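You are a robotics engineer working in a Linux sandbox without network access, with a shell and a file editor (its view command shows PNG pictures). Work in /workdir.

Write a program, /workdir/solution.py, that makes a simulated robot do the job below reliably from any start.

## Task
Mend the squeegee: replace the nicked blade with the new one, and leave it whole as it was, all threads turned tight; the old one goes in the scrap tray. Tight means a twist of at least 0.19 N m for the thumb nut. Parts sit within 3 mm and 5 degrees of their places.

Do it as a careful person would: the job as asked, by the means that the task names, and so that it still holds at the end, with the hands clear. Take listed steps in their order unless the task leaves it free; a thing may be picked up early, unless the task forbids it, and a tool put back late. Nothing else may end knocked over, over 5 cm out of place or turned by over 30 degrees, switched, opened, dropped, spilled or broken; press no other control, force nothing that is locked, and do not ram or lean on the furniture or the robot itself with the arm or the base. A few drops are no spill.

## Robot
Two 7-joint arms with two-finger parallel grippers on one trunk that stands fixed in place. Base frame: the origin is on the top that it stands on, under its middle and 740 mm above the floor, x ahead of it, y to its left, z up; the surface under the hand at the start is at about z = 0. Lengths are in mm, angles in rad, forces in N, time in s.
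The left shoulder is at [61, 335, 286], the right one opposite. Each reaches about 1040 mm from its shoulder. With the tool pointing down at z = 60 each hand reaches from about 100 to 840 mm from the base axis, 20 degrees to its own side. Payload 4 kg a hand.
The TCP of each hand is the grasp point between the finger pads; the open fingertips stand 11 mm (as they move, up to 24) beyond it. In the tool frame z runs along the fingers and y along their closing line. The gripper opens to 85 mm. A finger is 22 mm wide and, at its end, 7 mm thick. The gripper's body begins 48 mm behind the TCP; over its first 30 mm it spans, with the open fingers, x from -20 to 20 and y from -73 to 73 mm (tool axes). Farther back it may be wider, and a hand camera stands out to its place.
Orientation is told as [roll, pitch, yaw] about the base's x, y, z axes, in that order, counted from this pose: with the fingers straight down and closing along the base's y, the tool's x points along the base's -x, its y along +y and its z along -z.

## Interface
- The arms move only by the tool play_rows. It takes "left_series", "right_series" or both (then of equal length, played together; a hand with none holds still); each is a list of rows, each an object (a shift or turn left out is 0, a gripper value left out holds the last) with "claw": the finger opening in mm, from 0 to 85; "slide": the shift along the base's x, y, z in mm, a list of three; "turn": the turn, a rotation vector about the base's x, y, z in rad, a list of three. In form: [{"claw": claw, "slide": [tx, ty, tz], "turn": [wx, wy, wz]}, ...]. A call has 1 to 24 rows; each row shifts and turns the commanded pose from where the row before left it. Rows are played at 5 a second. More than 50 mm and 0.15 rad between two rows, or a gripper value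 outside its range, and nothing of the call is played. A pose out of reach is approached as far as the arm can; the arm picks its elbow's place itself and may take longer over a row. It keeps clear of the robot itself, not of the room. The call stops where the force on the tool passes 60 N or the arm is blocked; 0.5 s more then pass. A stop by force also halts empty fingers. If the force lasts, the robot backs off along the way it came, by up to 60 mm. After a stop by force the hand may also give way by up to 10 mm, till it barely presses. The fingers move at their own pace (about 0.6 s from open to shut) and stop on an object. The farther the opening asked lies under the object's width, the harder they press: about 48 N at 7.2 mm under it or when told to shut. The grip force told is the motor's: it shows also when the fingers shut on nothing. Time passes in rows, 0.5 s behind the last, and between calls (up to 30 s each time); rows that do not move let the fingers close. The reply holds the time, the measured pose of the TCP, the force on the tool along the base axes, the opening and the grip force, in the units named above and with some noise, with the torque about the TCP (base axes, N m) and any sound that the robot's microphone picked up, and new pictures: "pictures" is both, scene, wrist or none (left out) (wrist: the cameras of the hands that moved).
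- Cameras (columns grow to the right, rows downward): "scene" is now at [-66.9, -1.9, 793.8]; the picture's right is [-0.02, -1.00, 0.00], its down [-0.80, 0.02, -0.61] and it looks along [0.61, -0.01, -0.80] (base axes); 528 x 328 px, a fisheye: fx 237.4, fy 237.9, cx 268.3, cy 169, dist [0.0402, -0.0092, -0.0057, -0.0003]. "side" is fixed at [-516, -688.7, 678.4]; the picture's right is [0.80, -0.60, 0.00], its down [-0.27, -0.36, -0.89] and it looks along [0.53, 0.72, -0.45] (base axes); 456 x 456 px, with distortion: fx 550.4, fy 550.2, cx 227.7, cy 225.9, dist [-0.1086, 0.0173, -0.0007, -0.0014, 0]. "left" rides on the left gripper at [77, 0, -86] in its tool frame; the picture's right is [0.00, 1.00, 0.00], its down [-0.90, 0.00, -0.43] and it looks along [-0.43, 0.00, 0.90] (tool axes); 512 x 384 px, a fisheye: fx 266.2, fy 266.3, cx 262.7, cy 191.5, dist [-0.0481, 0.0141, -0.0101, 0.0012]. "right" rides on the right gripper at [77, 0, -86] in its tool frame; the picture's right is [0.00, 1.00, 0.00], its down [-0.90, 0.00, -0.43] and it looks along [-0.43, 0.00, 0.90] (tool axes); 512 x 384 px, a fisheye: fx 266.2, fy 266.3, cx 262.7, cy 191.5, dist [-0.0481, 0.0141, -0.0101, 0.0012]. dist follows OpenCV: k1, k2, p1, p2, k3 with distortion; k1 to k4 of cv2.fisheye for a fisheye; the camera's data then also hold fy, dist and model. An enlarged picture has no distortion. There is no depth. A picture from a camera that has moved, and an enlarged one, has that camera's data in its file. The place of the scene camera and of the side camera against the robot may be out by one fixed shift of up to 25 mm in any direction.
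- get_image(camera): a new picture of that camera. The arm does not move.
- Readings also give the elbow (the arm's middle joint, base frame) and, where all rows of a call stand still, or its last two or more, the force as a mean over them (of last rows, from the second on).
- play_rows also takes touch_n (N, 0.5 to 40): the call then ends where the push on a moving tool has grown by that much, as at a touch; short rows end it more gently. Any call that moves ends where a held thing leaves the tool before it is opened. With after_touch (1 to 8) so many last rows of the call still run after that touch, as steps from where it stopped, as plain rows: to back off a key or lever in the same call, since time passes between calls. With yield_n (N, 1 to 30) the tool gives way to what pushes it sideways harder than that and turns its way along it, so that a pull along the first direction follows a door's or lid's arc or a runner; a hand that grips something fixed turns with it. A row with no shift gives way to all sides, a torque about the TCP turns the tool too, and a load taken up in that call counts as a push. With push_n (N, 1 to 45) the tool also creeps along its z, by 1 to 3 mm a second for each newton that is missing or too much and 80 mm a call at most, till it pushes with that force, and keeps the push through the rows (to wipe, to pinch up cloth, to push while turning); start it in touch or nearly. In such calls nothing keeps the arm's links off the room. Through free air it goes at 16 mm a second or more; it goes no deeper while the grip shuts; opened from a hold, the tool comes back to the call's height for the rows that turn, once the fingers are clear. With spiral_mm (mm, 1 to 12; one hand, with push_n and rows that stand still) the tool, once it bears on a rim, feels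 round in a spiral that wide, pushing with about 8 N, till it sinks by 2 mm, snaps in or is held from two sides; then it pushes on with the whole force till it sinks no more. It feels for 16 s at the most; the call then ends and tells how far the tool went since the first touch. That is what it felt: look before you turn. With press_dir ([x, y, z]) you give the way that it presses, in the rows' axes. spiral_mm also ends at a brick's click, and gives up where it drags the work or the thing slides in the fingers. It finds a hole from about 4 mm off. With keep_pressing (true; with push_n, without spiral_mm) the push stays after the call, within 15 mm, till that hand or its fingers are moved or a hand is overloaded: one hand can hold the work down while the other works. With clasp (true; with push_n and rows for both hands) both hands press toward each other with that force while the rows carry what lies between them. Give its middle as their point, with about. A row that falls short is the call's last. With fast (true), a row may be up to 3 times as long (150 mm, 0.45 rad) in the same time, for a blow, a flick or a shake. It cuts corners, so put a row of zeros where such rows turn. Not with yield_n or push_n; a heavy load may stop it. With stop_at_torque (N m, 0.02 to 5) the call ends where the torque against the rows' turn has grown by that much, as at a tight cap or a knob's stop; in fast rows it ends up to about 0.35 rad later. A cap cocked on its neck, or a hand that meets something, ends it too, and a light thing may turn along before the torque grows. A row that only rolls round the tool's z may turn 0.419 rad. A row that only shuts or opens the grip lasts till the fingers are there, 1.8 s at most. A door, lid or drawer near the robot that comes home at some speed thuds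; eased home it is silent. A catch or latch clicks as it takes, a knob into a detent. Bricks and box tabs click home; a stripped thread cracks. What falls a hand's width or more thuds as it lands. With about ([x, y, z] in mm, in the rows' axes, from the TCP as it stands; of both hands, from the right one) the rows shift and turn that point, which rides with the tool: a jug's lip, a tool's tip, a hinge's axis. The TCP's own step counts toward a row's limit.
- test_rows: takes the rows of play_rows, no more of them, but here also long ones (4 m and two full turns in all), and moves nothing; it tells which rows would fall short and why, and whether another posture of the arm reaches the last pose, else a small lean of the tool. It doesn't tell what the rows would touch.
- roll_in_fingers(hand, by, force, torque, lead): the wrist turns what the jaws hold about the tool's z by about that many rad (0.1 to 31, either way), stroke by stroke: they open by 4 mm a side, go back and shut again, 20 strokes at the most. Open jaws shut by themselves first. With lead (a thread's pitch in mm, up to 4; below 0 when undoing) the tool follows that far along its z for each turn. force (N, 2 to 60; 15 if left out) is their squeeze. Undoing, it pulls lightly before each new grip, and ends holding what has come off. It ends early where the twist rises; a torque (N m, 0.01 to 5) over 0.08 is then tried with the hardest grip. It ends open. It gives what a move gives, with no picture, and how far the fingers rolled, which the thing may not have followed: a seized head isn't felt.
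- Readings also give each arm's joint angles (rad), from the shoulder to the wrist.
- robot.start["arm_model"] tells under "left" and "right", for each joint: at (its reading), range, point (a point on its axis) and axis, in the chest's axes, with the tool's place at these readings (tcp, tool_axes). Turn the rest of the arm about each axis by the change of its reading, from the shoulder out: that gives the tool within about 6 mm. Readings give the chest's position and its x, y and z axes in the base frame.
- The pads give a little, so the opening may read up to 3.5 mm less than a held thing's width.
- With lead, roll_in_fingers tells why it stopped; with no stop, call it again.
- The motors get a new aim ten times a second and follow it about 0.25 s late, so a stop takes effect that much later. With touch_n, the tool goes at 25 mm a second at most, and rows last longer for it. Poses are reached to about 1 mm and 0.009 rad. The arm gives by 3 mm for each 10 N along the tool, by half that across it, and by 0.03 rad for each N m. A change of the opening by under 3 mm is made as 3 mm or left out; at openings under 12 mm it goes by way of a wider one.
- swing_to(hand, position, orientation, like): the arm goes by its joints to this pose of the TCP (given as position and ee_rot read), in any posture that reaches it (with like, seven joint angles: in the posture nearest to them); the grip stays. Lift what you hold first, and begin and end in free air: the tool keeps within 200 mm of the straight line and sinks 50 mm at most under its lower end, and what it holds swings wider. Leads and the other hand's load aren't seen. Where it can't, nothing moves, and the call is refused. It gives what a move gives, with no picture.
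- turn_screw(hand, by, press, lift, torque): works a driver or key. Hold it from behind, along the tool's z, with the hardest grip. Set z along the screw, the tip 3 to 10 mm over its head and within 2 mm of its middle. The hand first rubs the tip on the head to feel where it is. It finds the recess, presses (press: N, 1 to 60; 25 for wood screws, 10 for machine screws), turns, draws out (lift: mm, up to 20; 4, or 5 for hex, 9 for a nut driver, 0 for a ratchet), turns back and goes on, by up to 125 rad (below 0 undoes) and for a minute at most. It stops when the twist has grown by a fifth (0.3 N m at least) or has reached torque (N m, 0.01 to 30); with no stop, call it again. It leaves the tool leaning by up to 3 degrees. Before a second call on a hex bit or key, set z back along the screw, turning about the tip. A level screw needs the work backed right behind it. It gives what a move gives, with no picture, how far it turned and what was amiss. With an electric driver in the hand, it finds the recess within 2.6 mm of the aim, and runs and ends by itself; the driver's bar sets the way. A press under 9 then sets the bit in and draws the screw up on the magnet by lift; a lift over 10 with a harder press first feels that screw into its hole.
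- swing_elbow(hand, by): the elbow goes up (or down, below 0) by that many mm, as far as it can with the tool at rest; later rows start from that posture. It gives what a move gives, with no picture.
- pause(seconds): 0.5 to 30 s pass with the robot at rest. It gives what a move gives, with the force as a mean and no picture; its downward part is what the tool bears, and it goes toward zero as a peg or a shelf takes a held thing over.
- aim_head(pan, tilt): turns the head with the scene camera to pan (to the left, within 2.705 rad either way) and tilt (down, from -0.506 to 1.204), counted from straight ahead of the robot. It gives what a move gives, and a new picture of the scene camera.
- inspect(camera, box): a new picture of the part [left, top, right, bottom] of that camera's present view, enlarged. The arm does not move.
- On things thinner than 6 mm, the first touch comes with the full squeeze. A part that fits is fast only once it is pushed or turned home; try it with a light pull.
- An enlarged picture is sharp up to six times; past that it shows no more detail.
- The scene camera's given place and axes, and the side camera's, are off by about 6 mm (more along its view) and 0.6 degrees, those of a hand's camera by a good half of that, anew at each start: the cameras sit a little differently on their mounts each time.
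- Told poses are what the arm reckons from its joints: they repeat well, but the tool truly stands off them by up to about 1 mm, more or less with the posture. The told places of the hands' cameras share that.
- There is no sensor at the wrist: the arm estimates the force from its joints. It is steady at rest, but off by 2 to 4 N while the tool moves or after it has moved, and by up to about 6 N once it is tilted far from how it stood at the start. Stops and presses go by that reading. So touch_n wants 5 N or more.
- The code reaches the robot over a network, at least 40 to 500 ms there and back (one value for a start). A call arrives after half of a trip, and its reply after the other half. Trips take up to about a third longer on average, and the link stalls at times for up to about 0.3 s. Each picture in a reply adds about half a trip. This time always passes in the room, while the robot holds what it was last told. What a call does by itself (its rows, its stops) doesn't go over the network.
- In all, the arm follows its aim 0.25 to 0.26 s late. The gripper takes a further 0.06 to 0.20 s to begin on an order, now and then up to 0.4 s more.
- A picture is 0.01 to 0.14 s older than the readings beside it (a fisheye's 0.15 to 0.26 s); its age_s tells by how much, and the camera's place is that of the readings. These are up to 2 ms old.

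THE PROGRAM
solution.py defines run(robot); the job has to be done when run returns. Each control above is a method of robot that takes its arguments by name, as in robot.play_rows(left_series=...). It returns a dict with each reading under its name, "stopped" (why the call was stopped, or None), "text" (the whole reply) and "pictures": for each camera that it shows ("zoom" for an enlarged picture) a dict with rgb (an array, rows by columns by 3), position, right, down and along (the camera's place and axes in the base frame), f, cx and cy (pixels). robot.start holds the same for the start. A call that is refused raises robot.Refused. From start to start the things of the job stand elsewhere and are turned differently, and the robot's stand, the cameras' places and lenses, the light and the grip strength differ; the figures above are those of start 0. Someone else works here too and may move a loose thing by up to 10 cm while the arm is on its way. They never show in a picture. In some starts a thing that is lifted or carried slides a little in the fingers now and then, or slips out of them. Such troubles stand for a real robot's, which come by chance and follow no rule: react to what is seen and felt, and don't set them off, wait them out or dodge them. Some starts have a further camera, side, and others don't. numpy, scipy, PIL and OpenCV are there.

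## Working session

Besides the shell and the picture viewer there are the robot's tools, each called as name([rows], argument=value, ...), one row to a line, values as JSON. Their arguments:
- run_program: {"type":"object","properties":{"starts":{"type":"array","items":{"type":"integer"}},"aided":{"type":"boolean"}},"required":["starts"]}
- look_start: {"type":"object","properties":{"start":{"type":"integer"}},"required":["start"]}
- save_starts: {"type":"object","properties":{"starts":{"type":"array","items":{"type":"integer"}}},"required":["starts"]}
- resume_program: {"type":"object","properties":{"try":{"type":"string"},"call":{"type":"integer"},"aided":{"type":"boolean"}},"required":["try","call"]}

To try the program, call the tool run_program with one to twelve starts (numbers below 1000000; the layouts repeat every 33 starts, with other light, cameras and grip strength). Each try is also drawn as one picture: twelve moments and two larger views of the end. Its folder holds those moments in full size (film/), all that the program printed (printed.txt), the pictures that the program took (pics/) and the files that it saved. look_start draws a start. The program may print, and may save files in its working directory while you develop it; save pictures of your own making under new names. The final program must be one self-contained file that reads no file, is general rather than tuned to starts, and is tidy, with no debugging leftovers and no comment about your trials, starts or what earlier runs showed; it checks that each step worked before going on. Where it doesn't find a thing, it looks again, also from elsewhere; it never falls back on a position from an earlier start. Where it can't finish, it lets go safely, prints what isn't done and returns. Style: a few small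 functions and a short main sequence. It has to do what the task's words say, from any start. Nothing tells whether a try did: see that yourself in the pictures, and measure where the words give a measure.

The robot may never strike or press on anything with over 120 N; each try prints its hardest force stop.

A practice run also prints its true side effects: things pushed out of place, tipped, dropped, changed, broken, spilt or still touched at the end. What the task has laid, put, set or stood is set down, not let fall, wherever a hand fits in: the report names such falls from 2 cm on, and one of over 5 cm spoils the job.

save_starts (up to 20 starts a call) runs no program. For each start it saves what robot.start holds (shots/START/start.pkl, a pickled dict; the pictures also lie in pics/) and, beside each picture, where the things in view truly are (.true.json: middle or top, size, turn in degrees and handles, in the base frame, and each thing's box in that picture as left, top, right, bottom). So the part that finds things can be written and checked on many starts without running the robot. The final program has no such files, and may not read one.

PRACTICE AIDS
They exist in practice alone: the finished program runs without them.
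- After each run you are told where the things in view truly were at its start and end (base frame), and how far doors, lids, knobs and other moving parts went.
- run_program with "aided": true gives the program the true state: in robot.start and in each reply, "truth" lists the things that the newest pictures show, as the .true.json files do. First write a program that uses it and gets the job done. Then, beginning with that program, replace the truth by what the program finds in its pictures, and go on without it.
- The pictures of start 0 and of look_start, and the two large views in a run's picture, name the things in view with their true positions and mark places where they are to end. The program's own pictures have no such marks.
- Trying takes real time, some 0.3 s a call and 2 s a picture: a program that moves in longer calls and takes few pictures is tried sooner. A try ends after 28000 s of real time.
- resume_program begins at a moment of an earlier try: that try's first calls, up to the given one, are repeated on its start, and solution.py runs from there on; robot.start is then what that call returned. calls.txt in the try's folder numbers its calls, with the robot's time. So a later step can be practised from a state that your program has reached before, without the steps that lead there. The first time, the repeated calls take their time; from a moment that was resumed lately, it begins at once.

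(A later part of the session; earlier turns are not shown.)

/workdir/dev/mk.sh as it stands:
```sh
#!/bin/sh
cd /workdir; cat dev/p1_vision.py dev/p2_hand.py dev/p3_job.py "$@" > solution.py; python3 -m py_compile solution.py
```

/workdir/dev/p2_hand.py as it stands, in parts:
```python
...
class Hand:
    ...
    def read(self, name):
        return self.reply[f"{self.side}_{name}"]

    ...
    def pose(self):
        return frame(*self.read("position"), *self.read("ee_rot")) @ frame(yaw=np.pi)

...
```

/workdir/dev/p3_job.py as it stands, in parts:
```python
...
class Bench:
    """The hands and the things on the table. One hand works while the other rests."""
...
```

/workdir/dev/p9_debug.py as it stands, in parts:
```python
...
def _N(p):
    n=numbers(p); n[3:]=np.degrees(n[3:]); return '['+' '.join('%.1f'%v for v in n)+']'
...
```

run_program(starts=[219,464,467,471,476,478,483,486,489,492,493,495])

```text
start 219: the program ran to its end; ended at 1623 s after 677 calls; force stops 0; side effects: none; picture: runs/086_start219/film.png
truly, at the start (base frame, mm): squeegee handle middle [262.0, 74.0, 18.0], turned -47.0 degrees; new blade middle [293.0, 331.0, 17.0], turned -105.0 degrees; clamp bar middle [238.0, 51.0, 25.0], turned -47.0 degrees; thumb nut middle [195.0, 96.0, 36.0], turned -47.0 degrees; thumb nut middle [280.0, 6.0, 36.0], turned -47.0 degrees; nicked blade middle [228.0, 42.0, 16.0], turned -47.0 degrees; scrap top [325.0, -298.0, 4.0], turned -97.0 degrees; leaflet middle [512.0, 8.0, 133.0], turned -90.0 degrees; blade rest middle [293.0, 331.0, 6.0], turned -105.0 degrees; scrap tray middle [325.0, -298.0, 15.0], turned -97.0 degrees; screen ink pot middle [570.0, -438.0, 65.0], turned -102.0 degrees
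truly, at the end (base frame, mm): squeegee handle middle [264.0, 75.0, 18.0], turned -47.0 degrees; new blade middle [230.0, 43.0, 16.0], turned -47.0 degrees; clamp bar middle [240.0, 51.0, 25.0], turned -47.0 degrees; thumb nut middle [197.0, 97.0, 36.0], turned 173.0 degrees; thumb nut middle [282.0, 7.0, 36.0], turned 170.0 degrees; nicked blade middle [326.0, -300.0, 9.0], turned -97.0 degrees; scrap top [325.0, -298.0, 4.0], turned -97.0 degrees; cloud piece middle [294.0, -833.0, 12.0], turned -78.0 degrees; headland piece middle [182.0, -825.0, 12.0], turned -73.0 degrees; relief ink tin middle [570.0, -662.0, 35.0], turned -84.0 degrees; sky piece middle [280.0, -954.0, 12.0], turned -99.0 degrees; relief ink tin middle [590.0, -782.0, 28.0], turned -67.0 degrees; hull piece middle [170.0, -962.0, 12.0], turned -104.0 degrees
The first nut resists with 0.27 N m.
Setback: the hand was stopped while turning the second nut.
The second nut resists with 0.26 N m.

start 464: the program ran to its end; ended at 1759 s after 705 calls; force stops 0; side effects: none; picture: runs/086_start464/film.png
truly, at the start (base frame, mm): squeegee handle middle [215.0, -119.0, 18.0], turned -123.0 degrees; new blade middle [220.0, 179.0, 17.0], turned -115.0 degrees; clamp bar middle [187.0, -101.0, 25.0], turned -123.0 degrees; thumb nut middle [221.0, -49.0, 36.0], turned -123.0 degrees; thumb nut middle [153.0, -153.0, 36.0], turned -123.0 degrees; nicked blade middle [176.0, -94.0, 16.0], turned -123.0 degrees; scrap top [312.0, -444.0, 4.0], turned -85.0 degrees; leaflet middle [486.0, -44.0, 133.0], turned -98.0 degrees; screen ink pot middle [570.0, -588.0, 65.0], turned -102.0 degrees; relief ink tin middle [570.0, -812.0, 35.0], turned -84.0 degrees; scrap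 tray middle [312.0, -444.0, 15.0], turned -85.0 degrees; blade rest middle [220.0, 179.0, 6.0], turned -115.0 degrees; relief ink tin middle [590.0, -932.0, 28.0], turned -67.0 degrees
truly, at the end (base frame, mm): squeegee handle middle [216.0, -122.0, 18.0], turned -122.0 degrees; new blade middle [177.0, -98.0, 16.0], turned -121.0 degrees; clamp bar middle [188.0, -104.0, 25.0], turned -122.0 degrees; thumb nut middle [220.0, -52.0, 36.0], turned 104.0 degrees; thumb nut middle [155.0, -157.0, 36.0], turned 94.0 degrees; nicked blade middle [313.0, -443.0, 9.0], turned -85.0 degrees; scrap top [312.0, -444.0, 4.0], turned -85.0 degrees; screen ink pot middle [570.0, -588.0, 65.0], turned -102.0 degrees; relief ink tin middle [570.0, -812.0, 35.0], turned -84.0 degrees; cloud piece middle [294.0, -983.0, 12.0], turned -78.0 degrees; headland piece middle [183.0, -975.0, 12.0], turned -73.0 degrees; relief ink tin middle [590.0, -932.0, 28.0], turned -67.0 degrees; scrap tray middle [312.0, -444.0, 15.0], turned -85.0 degrees
Setback: the clamp bar is not in the fingers.
The first nut resists with 0.26 N m.
The second nut resists with 0.29 N m.

start 467: the program ran to its end; ended at 1480 s after 636 calls; force stops 0; side effects: none; picture: runs/086_start467/film.png
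truly, at the start (base frame, mm): squeegee handle middle [300.0, 162.0, 18.0], turned -140.0 degrees; new blade middle [168.0, 480.0, 17.0], turned -71.0 degrees; clamp bar middle [279.0, 187.0, 25.0], turned -140.0 degrees; thumb nut middle [326.0, 227.0, 36.0], turned -140.0 degrees; thumb nut middle [231.0, 147.0, 36.0], turned -140.0 degrees; nicked blade middle [270.0, 197.0, 16.0], turned -140.0 degrees; scrap top [147.0, -124.0, 4.0], turned -94.0 degrees; leaflet middle [578.0, 287.0, 133.0], turned -87.0 degrees; blade rest middle [168.0, 480.0, 6.0], turned -71.0 degrees; scrap tray middle [147.0, -124.0, 15.0], turned -94.0 degrees
truly, at the end (base frame, mm): squeegee handle middle [300.0, 165.0, 18.0], turned -140.0 degrees; new blade middle [271.0, 201.0, 16.0], turned -141.0 degrees; clamp bar middle [279.0, 191.0, 25.0], turned -141.0 degrees; thumb nut middle [327.0, 230.0, 36.0], turned 82.0 degrees; thumb nut middle [231.0, 151.0, 36.0], turned 60.0 degrees; nicked blade middle [146.0, -126.0, 9.0], turned -95.0 degrees; scrap top [147.0, -124.0, 4.0], turned -94.0 degrees; sky piece middle [329.0, -804.0, 12.0], turned -99.0 degrees; cloud piece middle [344.0, -683.0, 12.0], turned -78.0 degrees; headland piece middle [232.0, -675.0, 12.0], turned -73.0 degrees; hull piece middle [219.0, -812.0, 12.0], turned -104.0 degrees; relief ink tin middle [640.0, -632.0, 28.0], turned -67.0 degrees
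The first nut resists with 0.34 N m.
The second nut resists with 0.24 N m.

start 471: the program ran to its end; ended at 1622 s after 604 calls; force stops 0; side effects: none; picture: runs/086_start471/film.png
truly, at the start (base frame, mm): squeegee handle middle [412.0, 136.0, 18.0], turned -97.0 degrees; new blade middle [180.0, 217.0, 17.0], turned -79.0 degrees; clamp bar middle [379.0, 140.0, 25.0], turned -97.0 degrees; thumb nut middle [387.0, 202.0, 36.0], turned -97.0 degrees; thumb nut middle [372.0, 79.0, 36.0], turned -97.0 degrees; nicked blade middle [366.0, 142.0, 16.0], turned -97.0 degrees; scrap top [201.0, -131.0, 4.0], turned 156.0 degrees; leaflet middle [605.0, 43.0, 133.0], turned -89.0 degrees; scrap tray middle [201.0, -131.0, 15.0], turned 156.0 degrees
truly, at the end (base frame, mm): squeegee handle middle [415.0, 142.0, 18.0], turned -98.0 degrees; new blade middle [369.0, 149.0, 16.0], turned -98.0 degrees; clamp bar middle [382.0, 147.0, 25.0], turned -99.0 degrees; thumb nut middle [391.0, 208.0, 36.0], turned 94.0 degrees; thumb nut middle [373.0, 85.0, 36.0], turned 112.0 degrees; nicked blade middle [201.0, -131.0, 9.0], turned -25.0 degrees; scrap top [201.0, -131.0, 4.0], turned 156.0 degrees; cloud piece middle [344.0, -883.0, 12.0], turned -78.0 degrees; headland piece middle [232.0, -875.0, 12.0], turned -73.0 degrees; relief ink tin middle [620.0, -712.0, 35.0], turned -84.0 degrees; sky piece middle [330.0, -1004.0, 12.0], turned -99.0 degrees; hull piece middle [220.0, -1012.0, 12.0], turned -104.0 degrees; relief ink tin middle [640.0, -832.0, 28.0], turned -67.0 degrees
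The first nut resists with 0.25 N m.
The second nut resists with 0.27 N m.

start 476: the program ran to its end; ended at 1535 s after 650 calls; force stops 0; side effects: none; picture: runs/086_start476/film.png
truly, at the start (base frame, mm): squeegee handle middle [239.0, 215.0, 18.0], turned -99.0 degrees; new blade middle [198.0, 501.0, 17.0], turned -117.0 degrees; clamp bar middle [206.0, 220.0, 25.0], turned -99.0 degrees; thumb nut middle [216.0, 281.0, 36.0], turned -99.0 degrees; thumb nut middle [197.0, 158.0, 36.0], turned -99.0 degrees; nicked blade middle [194.0, 222.0, 16.0], turned -99.0 degrees; scrap top [185.0, -90.0, 4.0], turned -81.0 degrees; leaflet middle [477.0, 146.0, 133.0], turned -76.0 degrees; blade rest middle [198.0, 501.0, 6.0], turned -117.0 degrees; scrap tray middle [185.0, -90.0, 15.0], turned -81.0 degrees
truly, at the end (base frame, mm): squeegee handle middle [242.0, 220.0, 18.0], turned -100.0 degrees; new blade middle [198.0, 228.0, 16.0], turned -100.0 degrees; clamp bar middle [210.0, 226.0, 25.0], turned -100.0 degrees; thumb nut middle [220.0, 286.0, 36.0], turned 118.0 degrees; thumb nut middle [199.0, 164.0, 36.0], turned 124.0 degrees; nicked blade middle [185.0, -90.0, 9.0], turned -81.0 degrees; scrap top [185.0, -90.0, 4.0], turned -81.0 degrees; sky piece middle [329.0, -804.0, 12.0], turned -99.0 degrees; cloud piece middle [344.0, -683.0, 12.0], turned -78.0 degrees; headland piece middle [232.0, -675.0, 12.0], turned -73.0 degrees; hull piece middle [219.0, -812.0, 12.0], turned -104.0 degrees; blade rest middle [198.0, 501.0, 6.0], turned -117.0 degrees; relief ink tin middle [640.0, -632.0, 28.0], turned -67.0 degrees
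The first nut resists with 0.25 N m.
The second nut resists with 0.31 N m.

start 478: the program ran to its end; ended at 1607 s after 670 calls; force stops 0; side effects: none; picture: runs/086_start478/film.png
truly, at the start (base frame, mm): squeegee handle middle [301.0, 48.0, 18.0], turned -17.0 degrees; new blade middle [307.0, 305.0, 17.0], turned -100.0 degrees; clamp bar middle [291.0, 16.0, 25.0], turned -17.0 degrees; thumb nut middle [232.0, 35.0, 36.0], turned -17.0 degrees; thumb nut middle [351.0, -2.0, 36.0], turned -17.0 degrees; nicked blade middle [288.0, 4.0, 16.0], turned -17.0 degrees; scrap top [301.0, -349.0, 4.0], turned -112.0 degrees; blade rest middle [307.0, 305.0, 6.0], turned -100.0 degrees; leaflet middle [544.0, -46.0, 133.0], turned -93.0 degrees; scrap tray middle [301.0, -349.0, 15.0], turned -112.0 degrees
truly, at the end (base frame, mm): squeegee handle middle [300.0, 47.0, 18.0], turned -18.0 degrees; new blade middle [285.0, 3.0, 16.0], turned -18.0 degrees; clamp bar middle [289.0, 15.0, 25.0], turned -18.0 degrees; thumb nut middle [231.0, 35.0, 36.0], turned -159.0 degrees; thumb nut middle [349.0, -4.0, 36.0], turned -178.0 degrees; nicked blade middle [300.0, -351.0, 9.0], turned 68.0 degrees; scrap top [301.0, -349.0, 4.0], turned -112.0 degrees; cloud piece middle [344.0, -883.0, 12.0], turned -78.0 degrees; headland piece middle [232.0, -875.0, 12.0], turned -73.0 degrees; relief ink tin middle [620.0, -712.0, 35.0], turned -84.0 degrees; sky piece middle [330.0, -1004.0, 12.0], turned -99.0 degrees; relief ink tin middle [640.0, -832.0, 28.0], turned -67.0 degrees; hull piece middle [220.0, -1012.0, 12.0], turned -104.0 degrees
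The first nut resists with 0.29 N m.
The second nut resists with 0.24 N m.

start 483: the program ran to its end; ended at 1717 s after 705 calls; force stops 0; side effects: none; picture: runs/086_start483/film.png
truly, at the start (base frame, mm): squeegee handle middle [262.0, 74.0, 18.0], turned -47.0 degrees; new blade middle [293.0, 331.0, 17.0], turned -105.0 degrees; clamp bar middle [238.0, 51.0, 25.0], turned -47.0 degrees; thumb nut middle [195.0, 96.0, 36.0], turned -47.0 degrees; thumb nut middle [280.0, 6.0, 36.0], turned -47.0 degrees; nicked blade middle [228.0, 42.0, 16.0], turned -47.0 degrees; scrap top [325.0, -298.0, 4.0], turned -97.0 degrees; leaflet middle [512.0, 8.0, 133.0], turned -90.0 degrees; blade rest middle [293.0, 331.0, 6.0], turned -105.0 degrees; scrap tray middle [325.0, -298.0, 15.0], turned -97.0 degrees
truly, at the end (base frame, mm): squeegee handle middle [261.0, 75.0, 18.0], turned -46.0 degrees; new blade middle [227.0, 44.0, 16.0], turned -46.0 degrees; clamp bar middle [237.0, 52.0, 25.0], turned -47.0 degrees; thumb nut middle [194.0, 97.0, 36.0], turned 173.0 degrees; thumb nut middle [280.0, 8.0, 36.0], turned 177.0 degrees; nicked blade middle [323.0, -302.0, 9.0], turned -97.0 degrees; scrap top [325.0, -298.0, 4.0], turned -97.0 degrees; cloud piece middle [294.0, -833.0, 12.0], turned -78.0 degrees; headland piece middle [182.0, -825.0, 12.0], turned -73.0 degrees; relief ink tin middle [570.0, -662.0, 35.0], turned -84.0 degrees; sky piece middle [280.0, -954.0, 12.0], turned -99.0 degrees; relief ink tin middle [590.0, -782.0, 28.0], turned -67.0 degrees; hull piece middle [170.0, -962.0, 12.0], turned -104.0 degrees
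The first nut resists with 0.27 N m.
Setback: the hand was stopped while turning the second nut.
The second nut resists with 0.25 N m.

start 486: the program ran to its end; ended at 1663 s after 702 calls; force stops 0; side effects: none; picture: runs/086_start486/film.png
truly, at the start (base frame, mm): squeegee handle middle [350.0, -186.0, 18.0], turned -52.0 degrees; new blade middle [120.0, -32.0, 17.0], turned -106.0 degrees; clamp bar middle [324.0, -206.0, 25.0], turned -52.0 degrees; thumb nut middle [286.0, -157.0, 36.0], turned -52.0 degrees; thumb nut middle [362.0, -255.0, 36.0], turned -52.0 degrees; nicked blade middle [314.0, -214.0, 16.0], turned -52.0 degrees; scrap top [295.0, -543.0, 4.0], turned -94.0 degrees; leaflet middle [593.0, -170.0, 133.0], turned -88.0 degrees; screen ink pot middle [620.0, -688.0, 65.0], turned -102.0 degrees; scrap tray middle [295.0, -543.0, 15.0], turned -94.0 degrees; relief ink tin middle [620.0, -912.0, 35.0], turned -84.0 degrees
truly, at the end (base frame, mm): squeegee handle middle [353.0, -189.0, 18.0], turned -52.0 degrees; new blade middle [318.0, -217.0, 16.0], turned -52.0 degrees; clamp bar middle [327.0, -209.0, 25.0], turned -52.0 degrees; thumb nut middle [289.0, -160.0, 36.0], turned 154.0 degrees; thumb nut middle [366.0, -258.0, 36.0], turned 141.0 degrees; nicked blade middle [296.0, -541.0, 9.0], turned -93.0 degrees; scrap top [295.0, -543.0, 4.0], turned -94.0 degrees; scrap tray middle [295.0, -543.0, 15.0], turned -94.0 degrees; screen ink pot middle [620.0, -688.0, 65.0], turned -102.0 degrees; relief ink tin middle [620.0, -912.0, 35.0], turned -84.0 degrees
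Setback: the new blade is not in the fingers.
Setback: something is in the fingers' way at the clamp bar.
The first nut resists with 0.26 N m.
The second nut resists with 0.28 N m.

start 489: the program ran to its end; ended at 1671 s after 731 calls; force stops 0; side effects: none; picture: runs/086_start489/film.png
truly, at the start (base frame, mm): squeegee handle middle [307.0, 44.0, 18.0], turned -34.0 degrees; new blade middle [274.0, 300.0, 17.0], turned -109.0 degrees; clamp bar middle [289.0, 16.0, 25.0], turned -34.0 degrees; thumb nut middle [238.0, 51.0, 36.0], turned -34.0 degrees; thumb nut middle [340.0, -19.0, 36.0], turned -34.0 degrees; nicked blade middle [281.0, 6.0, 16.0], turned -34.0 degrees; scrap top [304.0, -276.0, 4.0], turned -81.0 degrees; leaflet middle [570.0, -95.0, 133.0], turned -91.0 degrees; scrap tray middle [304.0, -276.0, 15.0], turned -81.0 degrees; blade rest middle [274.0, 300.0, 6.0], turned -109.0 degrees; screen ink pot middle [620.0, -488.0, 65.0], turned -102.0 degrees
truly, at the end (base frame, mm): squeegee handle middle [308.0, 47.0, 18.0], turned -34.0 degrees; new blade middle [282.0, 9.0, 16.0], turned -34.0 degrees; clamp bar middle [289.0, 20.0, 25.0], turned -35.0 degrees; thumb nut middle [238.0, 55.0, 36.0], turned 165.0 degrees; thumb nut middle [340.0, -15.0, 36.0], turned -176.0 degrees; nicked blade middle [304.0, -277.0, 9.0], turned -81.0 degrees; scrap top [304.0, -276.0, 4.0], turned -81.0 degrees; cloud piece middle [344.0, -883.0, 12.0], turned -78.0 degrees; headland piece middle [232.0, -875.0, 12.0], turned -73.0 degrees; relief ink tin middle [620.0, -712.0, 35.0], turned -84.0 degrees; sky piece middle [329.0, -1004.0, 12.0], turned -99.0 degrees; relief ink tin middle [640.0, -832.0, 28.0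], turned -67.0 degrees; hull piece middle [219.0, -1012.0, 12.0], turned -104.0 degrees
Setback: the new blade is not in the fingers.
Setback: the clamp bar is not in the fingers.
The first nut resists with 0.28 N m.
The second nut resists with 0.24 N m.

start 492: the program ran to its end; ended at 1443 s after 606 calls; force stops 0; side effects: none; picture: runs/086_start492/film.png
truly, at the start (base frame, mm): squeegee handle middle [323.0, 52.0, 18.0], turned -147.0 degrees; new blade middle [165.0, 321.0, 17.0], turned -92.0 degrees; clamp bar middle [305.0, 80.0, 25.0], turned -147.0 degrees; thumb nut middle [357.0, 113.0, 36.0], turned -147.0 degrees; thumb nut middle [253.0, 46.0, 36.0], turned -147.0 degrees; nicked blade middle [298.0, 91.0, 16.0], turned -147.0 degrees; scrap top [345.0, -233.0, 4.0], turned -114.0 degrees; leaflet middle [593.0, 75.0, 133.0], turned -92.0 degrees; scrap tray middle [345.0, -233.0, 15.0], turned -114.0 degrees; blade rest middle [165.0, 321.0, 6.0], turned -92.0 degrees
truly, at the end (base frame, mm): squeegee handle middle [326.0, 55.0, 18.0], turned -148.0 degrees; new blade middle [301.0, 94.0, 16.0], turned -148.0 degrees; clamp bar middle [308.0, 84.0, 25.0], turned -148.0 degrees; thumb nut middle [361.0, 116.0, 36.0], turned 72.0 degrees; thumb nut middle [256.0, 50.0, 36.0], turned 81.0 degrees; nicked blade middle [346.0, -234.0, 9.0], turned -114.0 degrees; scrap top [345.0, -233.0, 4.0], turned -114.0 degrees; cloud piece middle [344.0, -783.0, 12.0], turned -78.0 degrees; headland piece middle [232.0, -775.0, 12.0], turned -73.0 degrees; sky piece middle [329.0, -904.0, 12.0], turned -99.0 degrees; hull piece middle [219.0, -912.0, 12.0], turned -104.0 degrees; relief ink tin middle [640.0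, -732.0, 28.0], turned -67.0 degrees; relief ink tin middle [620.0, -612.0, 35.0], turned -84.0 degrees
The first nut resists with 0.27 N m.
The second nut resists with 0.30 N m.

start 493: the program ran to its end; ended at 1780 s after 708 calls; force stops 0; side effects: none; picture: runs/086_start493/film.png
truly, at the start (base frame, mm): squeegee handle middle [156.0, 56.0, 18.0], turned -103.0 degrees; new blade middle [281.0, 394.0, 17.0], turned -66.0 degrees; clamp bar middle [124.0, 64.0, 25.0], turned -103.0 degrees; thumb nut middle [138.0, 124.0, 36.0], turned -103.0 degrees; thumb nut middle [110.0, 3.0, 36.0], turned -103.0 degrees; nicked blade middle [111.0, 67.0, 16.0], turned -103.0 degrees; scrap top [273.0, -232.0, 4.0], turned -102.0 degrees; leaflet middle [521.0, -16.0, 133.0], turned -93.0 degrees; blade rest middle [281.0, 394.0, 6.0], turned -66.0 degrees; scrap tray middle [273.0, -232.0, 15.0], turned -102.0 degrees
truly, at the end (base frame, mm): squeegee handle middle [156.0, 58.0, 18.0], turned -104.0 degrees; new blade middle [111.0, 69.0, 16.0], turned -103.0 degrees; clamp bar middle [124.0, 66.0, 25.0], turned -103.0 degrees; thumb nut middle [139.0, 126.0, 36.0], turned 88.0 degrees; thumb nut middle [110.0, 6.0, 36.0], turned 120.0 degrees; nicked blade middle [275.0, -231.0, 9.0], turned -102.0 degrees; scrap top [273.0, -232.0, 4.0], turned -102.0 degrees; cloud piece middle [294.0, -833.0, 12.0], turned -78.0 degrees; headland piece middle [182.0, -825.0, 12.0], turned -73.0 degrees; relief ink tin middle [570.0, -662.0, 35.0], turned -84.0 degrees; sky piece middle [279.0, -954.0, 12.0], turned -99.0 degrees; relief ink tin middle [590.0, -782.0, 28.0], turned -67.0 degrees; hull piece middle [169.0, -962.0,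 12.0], turned -104.0 degrees
The first nut resists with 0.32 N m.
Setback: the second nut has slid in the fingers.
The second nut resists with 0.28 N m.

start 495: the program ran to its end; ended at 1926 s after 849 calls; force stops 0; side effects: none; picture: runs/086_start495/film.png
truly, at the start (base frame, mm): squeegee handle middle [223.0, 203.0, 18.0], turned -64.0 degrees; new blade middle [242.0, 537.0, 17.0], turned -124.0 degrees; clamp bar middle [194.0, 189.0, 25.0], turned -64.0 degrees; thumb nut middle [167.0, 245.0, 36.0], turned -64.0 degrees; thumb nut middle [220.0, 133.0, 36.0], turned -64.0 degrees; nicked blade middle [182.0, 183.0, 16.0], turned -64.0 degrees; scrap top [171.0, -88.0, 4.0], turned -77.0 degrees; leaflet middle [495.0, 228.0, 133.0], turned -83.0 degrees; scrap tray middle [171.0, -88.0, 15.0], turned -77.0 degrees; blade rest middle [242.0, 537.0, 6.0], turned -124.0 degrees; screen ink pot middle [620.0, -288.0, 65.0], turned -102.0 degrees
truly, at the end (base frame, mm): squeegee handle middle [227.0, 206.0, 18.0], turned -65.0 degrees; new blade middle [185.0, 187.0, 16.0], turned -65.0 degrees; clamp bar middle [197.0, 193.0, 25.0], turned -65.0 degrees; thumb nut middle [171.0, 249.0, 36.0], turned 125.0 degrees; thumb nut middle [223.0, 136.0, 36.0], turned 116.0 degrees; nicked blade middle [169.0, -89.0, 9.0], turned -77.0 degrees; scrap top [171.0, -88.0, 4.0], turned -77.0 degrees; sky piece middle [330.0, -804.0, 12.0], turned -99.0 degrees; cloud piece middle [344.0, -683.0, 12.0], turned -78.0 degrees; headland piece middle [232.0, -675.0, 12.0], turned -73.0 degrees; hull piece middle [220.0, -812.0, 12.0], turned -104.0 degrees; blade rest middle [242.0, 537.0, 6.0], turned -124.0 degrees; relief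 ink tin middle [640.0, -632.0, 28.0], turned -67.0 degrees
The first nut resists with 0.28 N m.
Setback: there is no room to turn the second nut.
The second nut resists with 0.32 N m.
```

```bash
cd /workdir; cp solution.py dev/bak/solution_086.py; for i in 1 2 3; do cp dev/p${i}_[vhj]*.py dev/bak/p${i}_086.py; done; ls runs/086_start219/film | head -20; ls runs/086_start219/pics | head -3; cd runs; for r in 086_start219 086_start483; do tail -n 175 $r/calls.txt | awk '{ if ($4=="play_rows") d=sprintf("r%.0f",$2-p); else d=substr($4,1,4); p=$2; if (d!="paus") printf "%s:%s ",$1,d }' | cut -c1-900; echo; done
```

```text
00_0s.png
01_49s.png
02_85s.png
03_136s.png
04_225s.png
05_382s.png
06_541s.png
07_746s.png
08_920s.png
09_1138s.png
10_1331s.png
11_1623s.png
000_left.json
000_left.png
000_right.json
503:r1234 505:get_ 506:r3 508:get_ 509:r3 511:get_ 512:test 513:r2 515:get_ 516:r1 517:r3 518:r1 519:r3 520:r3 522:get_ 523:r2 524:r3 525:r2 526:r1 527:r2 529:get_ 530:r1 531:r2 532:r1 533:r3 535:get_ 536:r3 538:get_ 539:test 540:r2 541:r3 542:r1 543:r14 544:r14 545:r14 546:r7 547:r1 548:r2 549:r3 550:r2 551:r2 552:r2 553:r2 554:swin 555:r2 556:r2 557:r2 558:r3 560:get_ 561:r4 563:get_ 564:r3 566:get_ 567:r3 569:get_ 570:r3 572:get_ 573:r6 574:r2 576:get_ 577:test 578:r5 579:r2 580:r3 581:r2 582:r14 583:r15 584:r1 585:r15 586:r15 587:r2 588:r1 589:test 590:r4 591:r3 592:r2 593:r2 594:r1 595:r2 596:r2 597:r1 598:r2 599:r2 600:r1 601:r2 602:r2 603:r1 604:r2 605:r2 606:r1 607:r1 608:r2 609:r1 610:r2 611:r2 612:r1 613:r2 614:r2 615:r1 616:r2 617:r2 618:r1 619:r2 620:r2 621:r1 622:r1 623:r2 624:r1 625:r2 626:r2 627:r1 628:r2 629:r2 630:r1 631:r2 632:r2 633:r1 634:r2 635:r2 636:r1 637:r1 638:r

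531:r1306 532:r3 533:r3 535:get_ 536:r2 537:r3 538:r2 539:r1 540:r2 542:get_ 543:r1 544:r2 545:r1 546:r4 548:get_ 549:r3 551:get_ 552:test 553:r3 554:r3 555:r1 556:r5 557:r1 558:r2 559:r4 560:r3 561:r2 562:r2 563:r2 564:swin 565:r3 566:r2 567:r2 568:r2 570:get_ 571:r4 573:get_ 574:r4 576:get_ 577:r3 579:get_ 580:r3 582:get_ 583:r6 584:r2 586:get_ 587:test 588:r6 589:r2 590:r3 591:r2 592:r14 593:r15 594:r15 595:r15 596:r1 597:r15 598:r15 599:r15 600:r2 601:r1 602:test 603:r4 604:r3 605:r1 606:r2 607:r1 608:r2 609:r2 610:r1 611:r2 612:r2 613:r1 614:r2 615:r3 616:r1 617:r2 618:r2 619:r1 620:r1 621:r2 622:r1 623:r2 624:r3 625:r1 626:r2 627:r2 628:r1 629:r2 630:r3 631:r1 632:r2 633:r2 634:r1 635:r1 636:r2 637:r1 638:r2 639:r2 640:r1 641:r2 642:r2 643:r1 644:r2 645:r3 646:r1 647:r2 648:r2 649:r1 650:r1 651:r2 652:r1 653:r2 654:r2 655:r1 656:r1 657:r2 658:r1 659:r1 660:r2 661:r1 662:r1 663:r2 6
```

View /workdir/runs/086_start219/film.png

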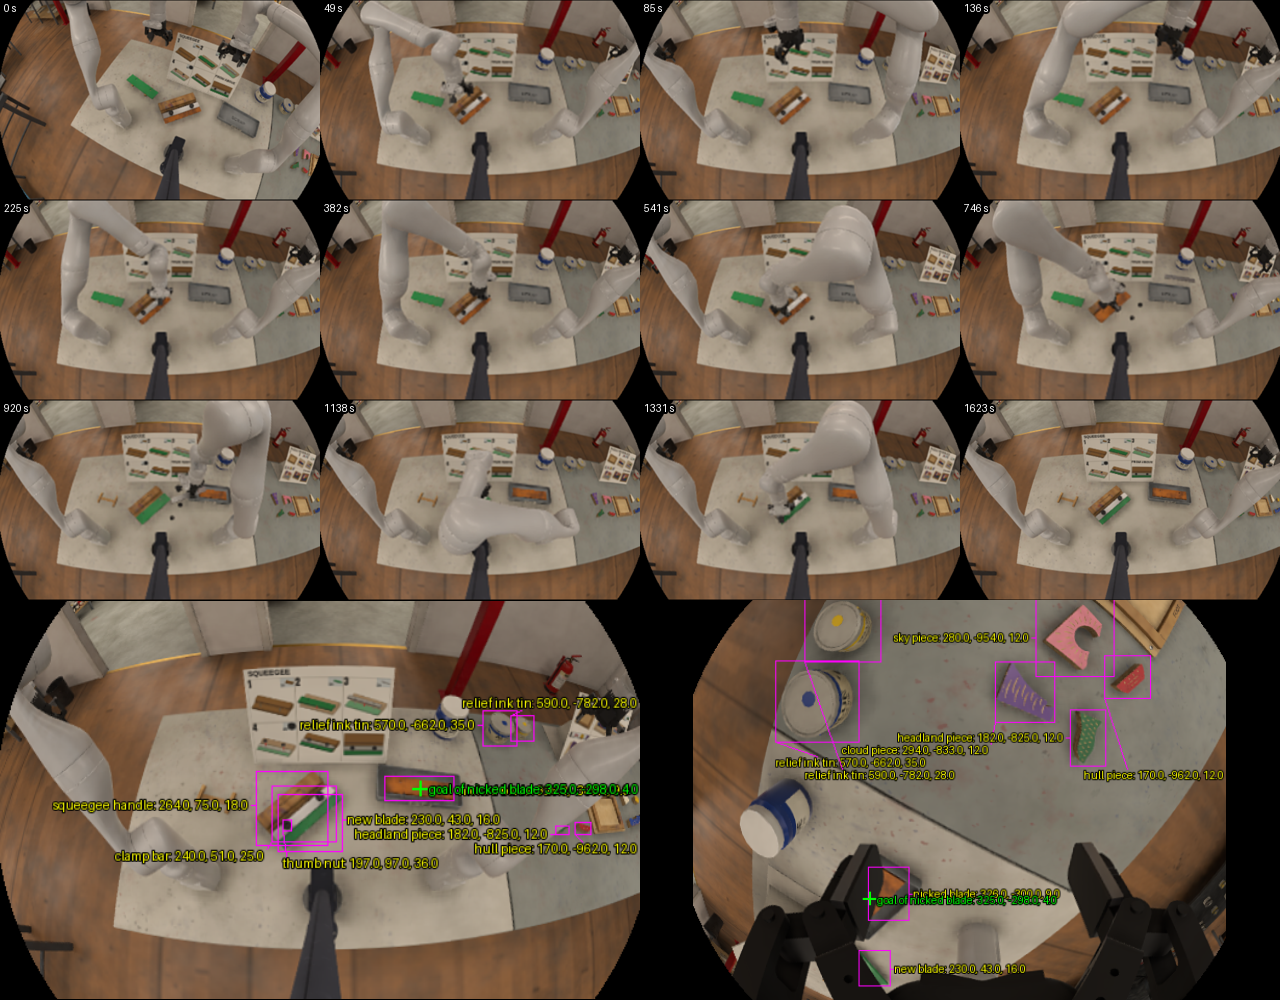

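```bash
cd /workdir; cat > dev/x15.py <<'EOF'


def experiment(robot):
    b=Bench(robot); h=min(b.hands,key=lambda h:h.pose[2,3])
    print(h.side,_N(h.pose),h.read('force'),h.read('wrist_torque'),h.read('finger_gap'),h.read('joint angles'),h.read('elbow'))
    print(robot.start['stopped']); print(robot.start['text'][:500])
EOF
dev/mk.sh dev/p9_debug.py dev/x15.py; python3 - <<'EOF'
import glob,cv2,numpy as np
T=[]
for d in sorted(glob.glob('/workdir/runs/086_*')):
    f=sorted(glob.glob(d+'/film/*.png')); a,b=(cv2.resize(cv2.imread(x),(340,212),interpolation=cv2.INTER_AREA) for x in (f[1],f[-1]))
    cv2.putText(a,d[-3:],(4,18),0,.6,(0,255,255),2); T.append(np.hstack([a,b]))
cv2.imwrite('/tmp/b.png',np.vstack([np.hstack(T[i:i+2]) for i in range(0,12,2)]))
EOF
```

```text
(no output)
```

resume_program(try="086_start483", call=556, aided=true)

```text
start 483: the program ran to its end; ended at 1350 s after 0 calls; force stops 0; side effects: sq nut0 is still touched; picture: runs/087_start483/film.png
truly, at the start (base frame, mm): squeegee handle middle [262.0, 74.0, 18.0], turned -47.0 degrees; new blade middle [293.0, 331.0, 17.0], turned -105.0 degrees; clamp bar middle [238.0, 51.0, 25.0], turned -47.0 degrees; thumb nut middle [195.0, 96.0, 36.0], turned -47.0 degrees; thumb nut middle [280.0, 6.0, 36.0], turned -47.0 degrees; nicked blade middle [228.0, 42.0, 16.0], turned -47.0 degrees; scrap top [325.0, -298.0, 4.0], turned -97.0 degrees; leaflet middle [512.0, 8.0, 133.0], turned -90.0 degrees; blade rest middle [293.0, 331.0, 6.0], turned -105.0 degrees; scrap tray middle [325.0, -298.0, 15.0], turned -97.0 degrees
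truly, at the end (base frame, mm): squeegee handle middle [261.0, 74.0, 18.0], turned -47.0 degrees; new blade middle [227.0, 43.0, 16.0], turned -47.0 degrees; clamp bar middle [237.0, 51.0, 25.0], turned -47.0 degrees; thumb nut middle [195.0, 97.0, 42.0], turned 78.0 degrees; thumb nut middle [280.0, 7.0, 36.0], turned 177.0 degrees; nicked blade middle [323.0, -302.0, 9.0], turned -97.0 degrees; scrap top [325.0, -298.0, 4.0], turned -97.0 degrees; blade rest middle [293.0, 331.0, 6.0], turned -105.0 degrees; leaflet middle [512.0, 8.0, 133.0], turned -90.0 degrees; scrap tray middle [325.0, -298.0, 15.0], turned -97.0 degrees
right [195.0 97.2 56.1 0.0 -0.3 62.9] [-0.3, -0.9, 0.1] [0.1, 0.03, 0.17] 24.4 [-1.356, -0.85, -2.225, 1.82, -0.852, 0.916, 0.627] [-22.9, -21.0, 560.0]
stopped in row 8 (right hand): the arm was blocked (arm near the robot's body); the commanded pose is now the measured one
time: 1349.7
left_position: [340.7, 739.4, 340.1]
left_ee_rot: [-0.002, -0.004, -2.143]
left_force: [1.5, -0.7, 0.5]
left_wrist_torque: [-0.03, 0.16, 0.07]
left_finger_gap: 66.4
left_grasp_force: 0.0
left_joint angles: [-0.672, 0.471, 0.522, 1.182, -0.227, 1.548, 0.154]
left_elbow: [208.1, 455.8, 659.1]
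right_position: [195.0, 97.2, 56.1]
right_ee_rot: [0.0, 0.006, -2.044]
right_force: [-0.3, -0.9, 0.1]
right_wrist_torque: [0.1, 0.03, 0.17]
right_finger_gap: 24.4
right_grasp_force: 34.5
right_jo
```

View /tmp/b.png

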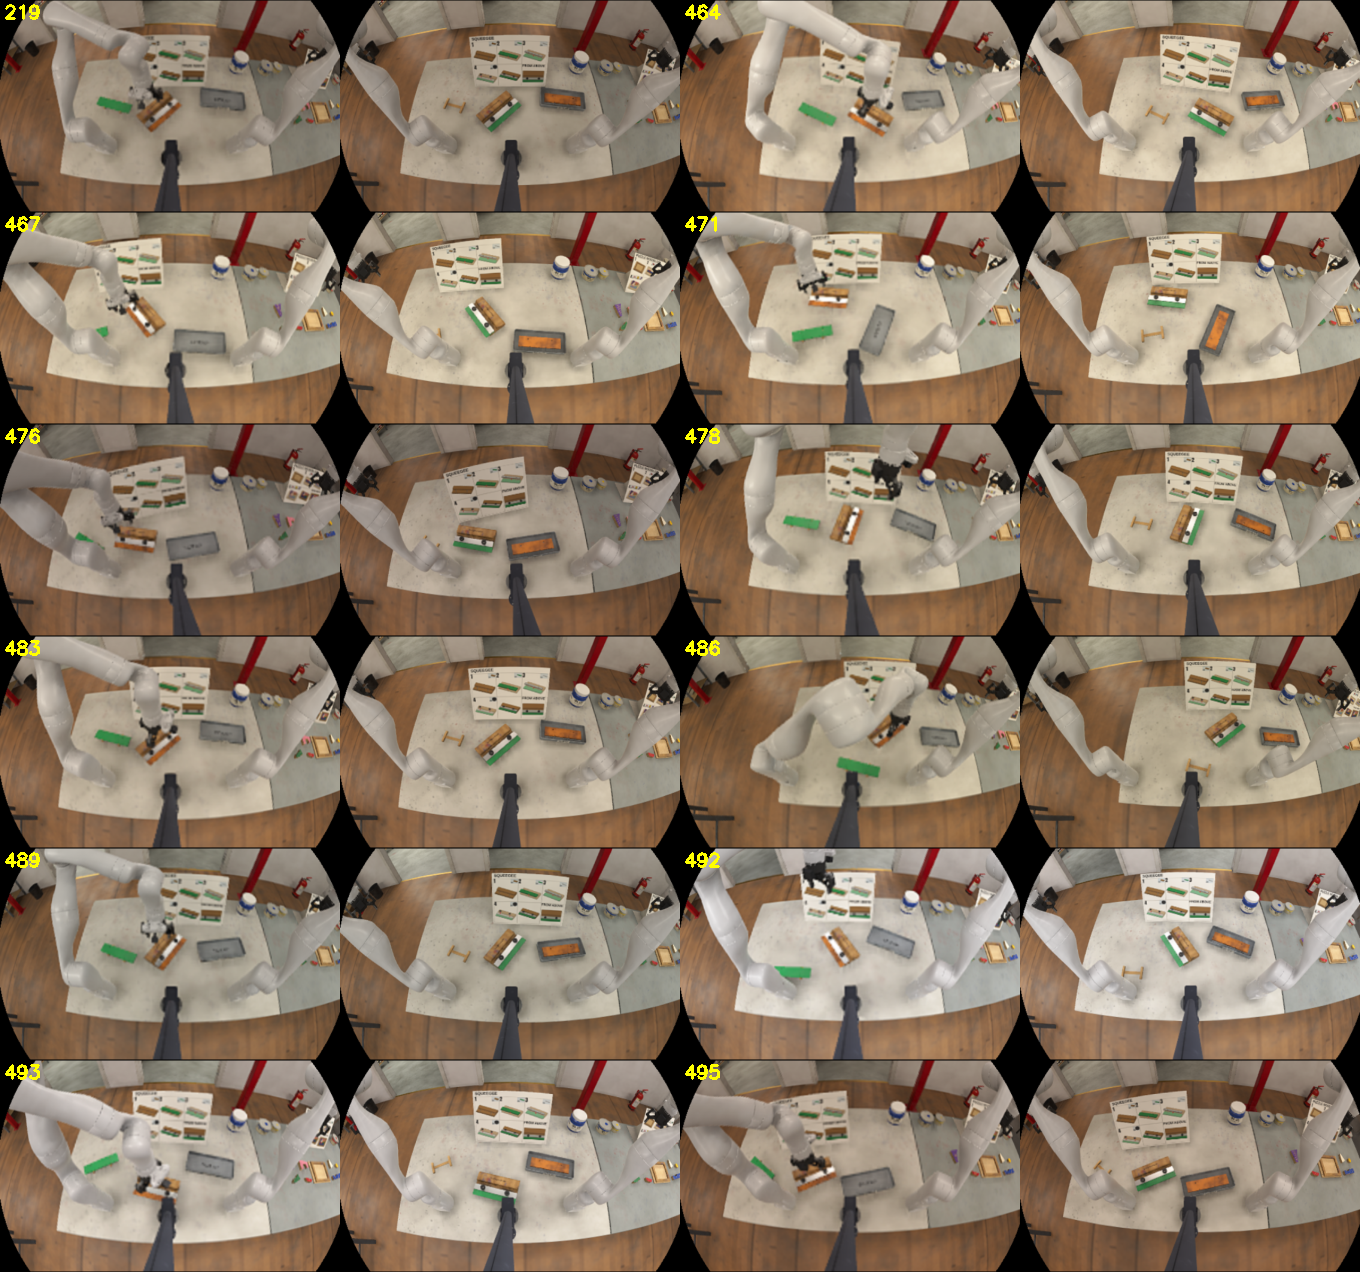

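```bash
cd /workdir; dev/mk.sh; cmp solution.py runs/086_start495/solution.py && cmp solution.py dev/bak/solution_086.py && echo "identical to the validated file"; grep -nE "truth|pickle|open\(|experiment|practice|INJECT" solution.py; grep -n "print(" solution.py; wc -l solution.py
```

```text
identical to the validated file
1102:        print(f"The {nut.name} resists with {torque:.2f} N m.")
1128:                print(f"Setback: {trouble}.")
1146:        print("Not done:", step.__name__.replace("_", " "), *(part.name for part in parts))
1146 solution.py
```

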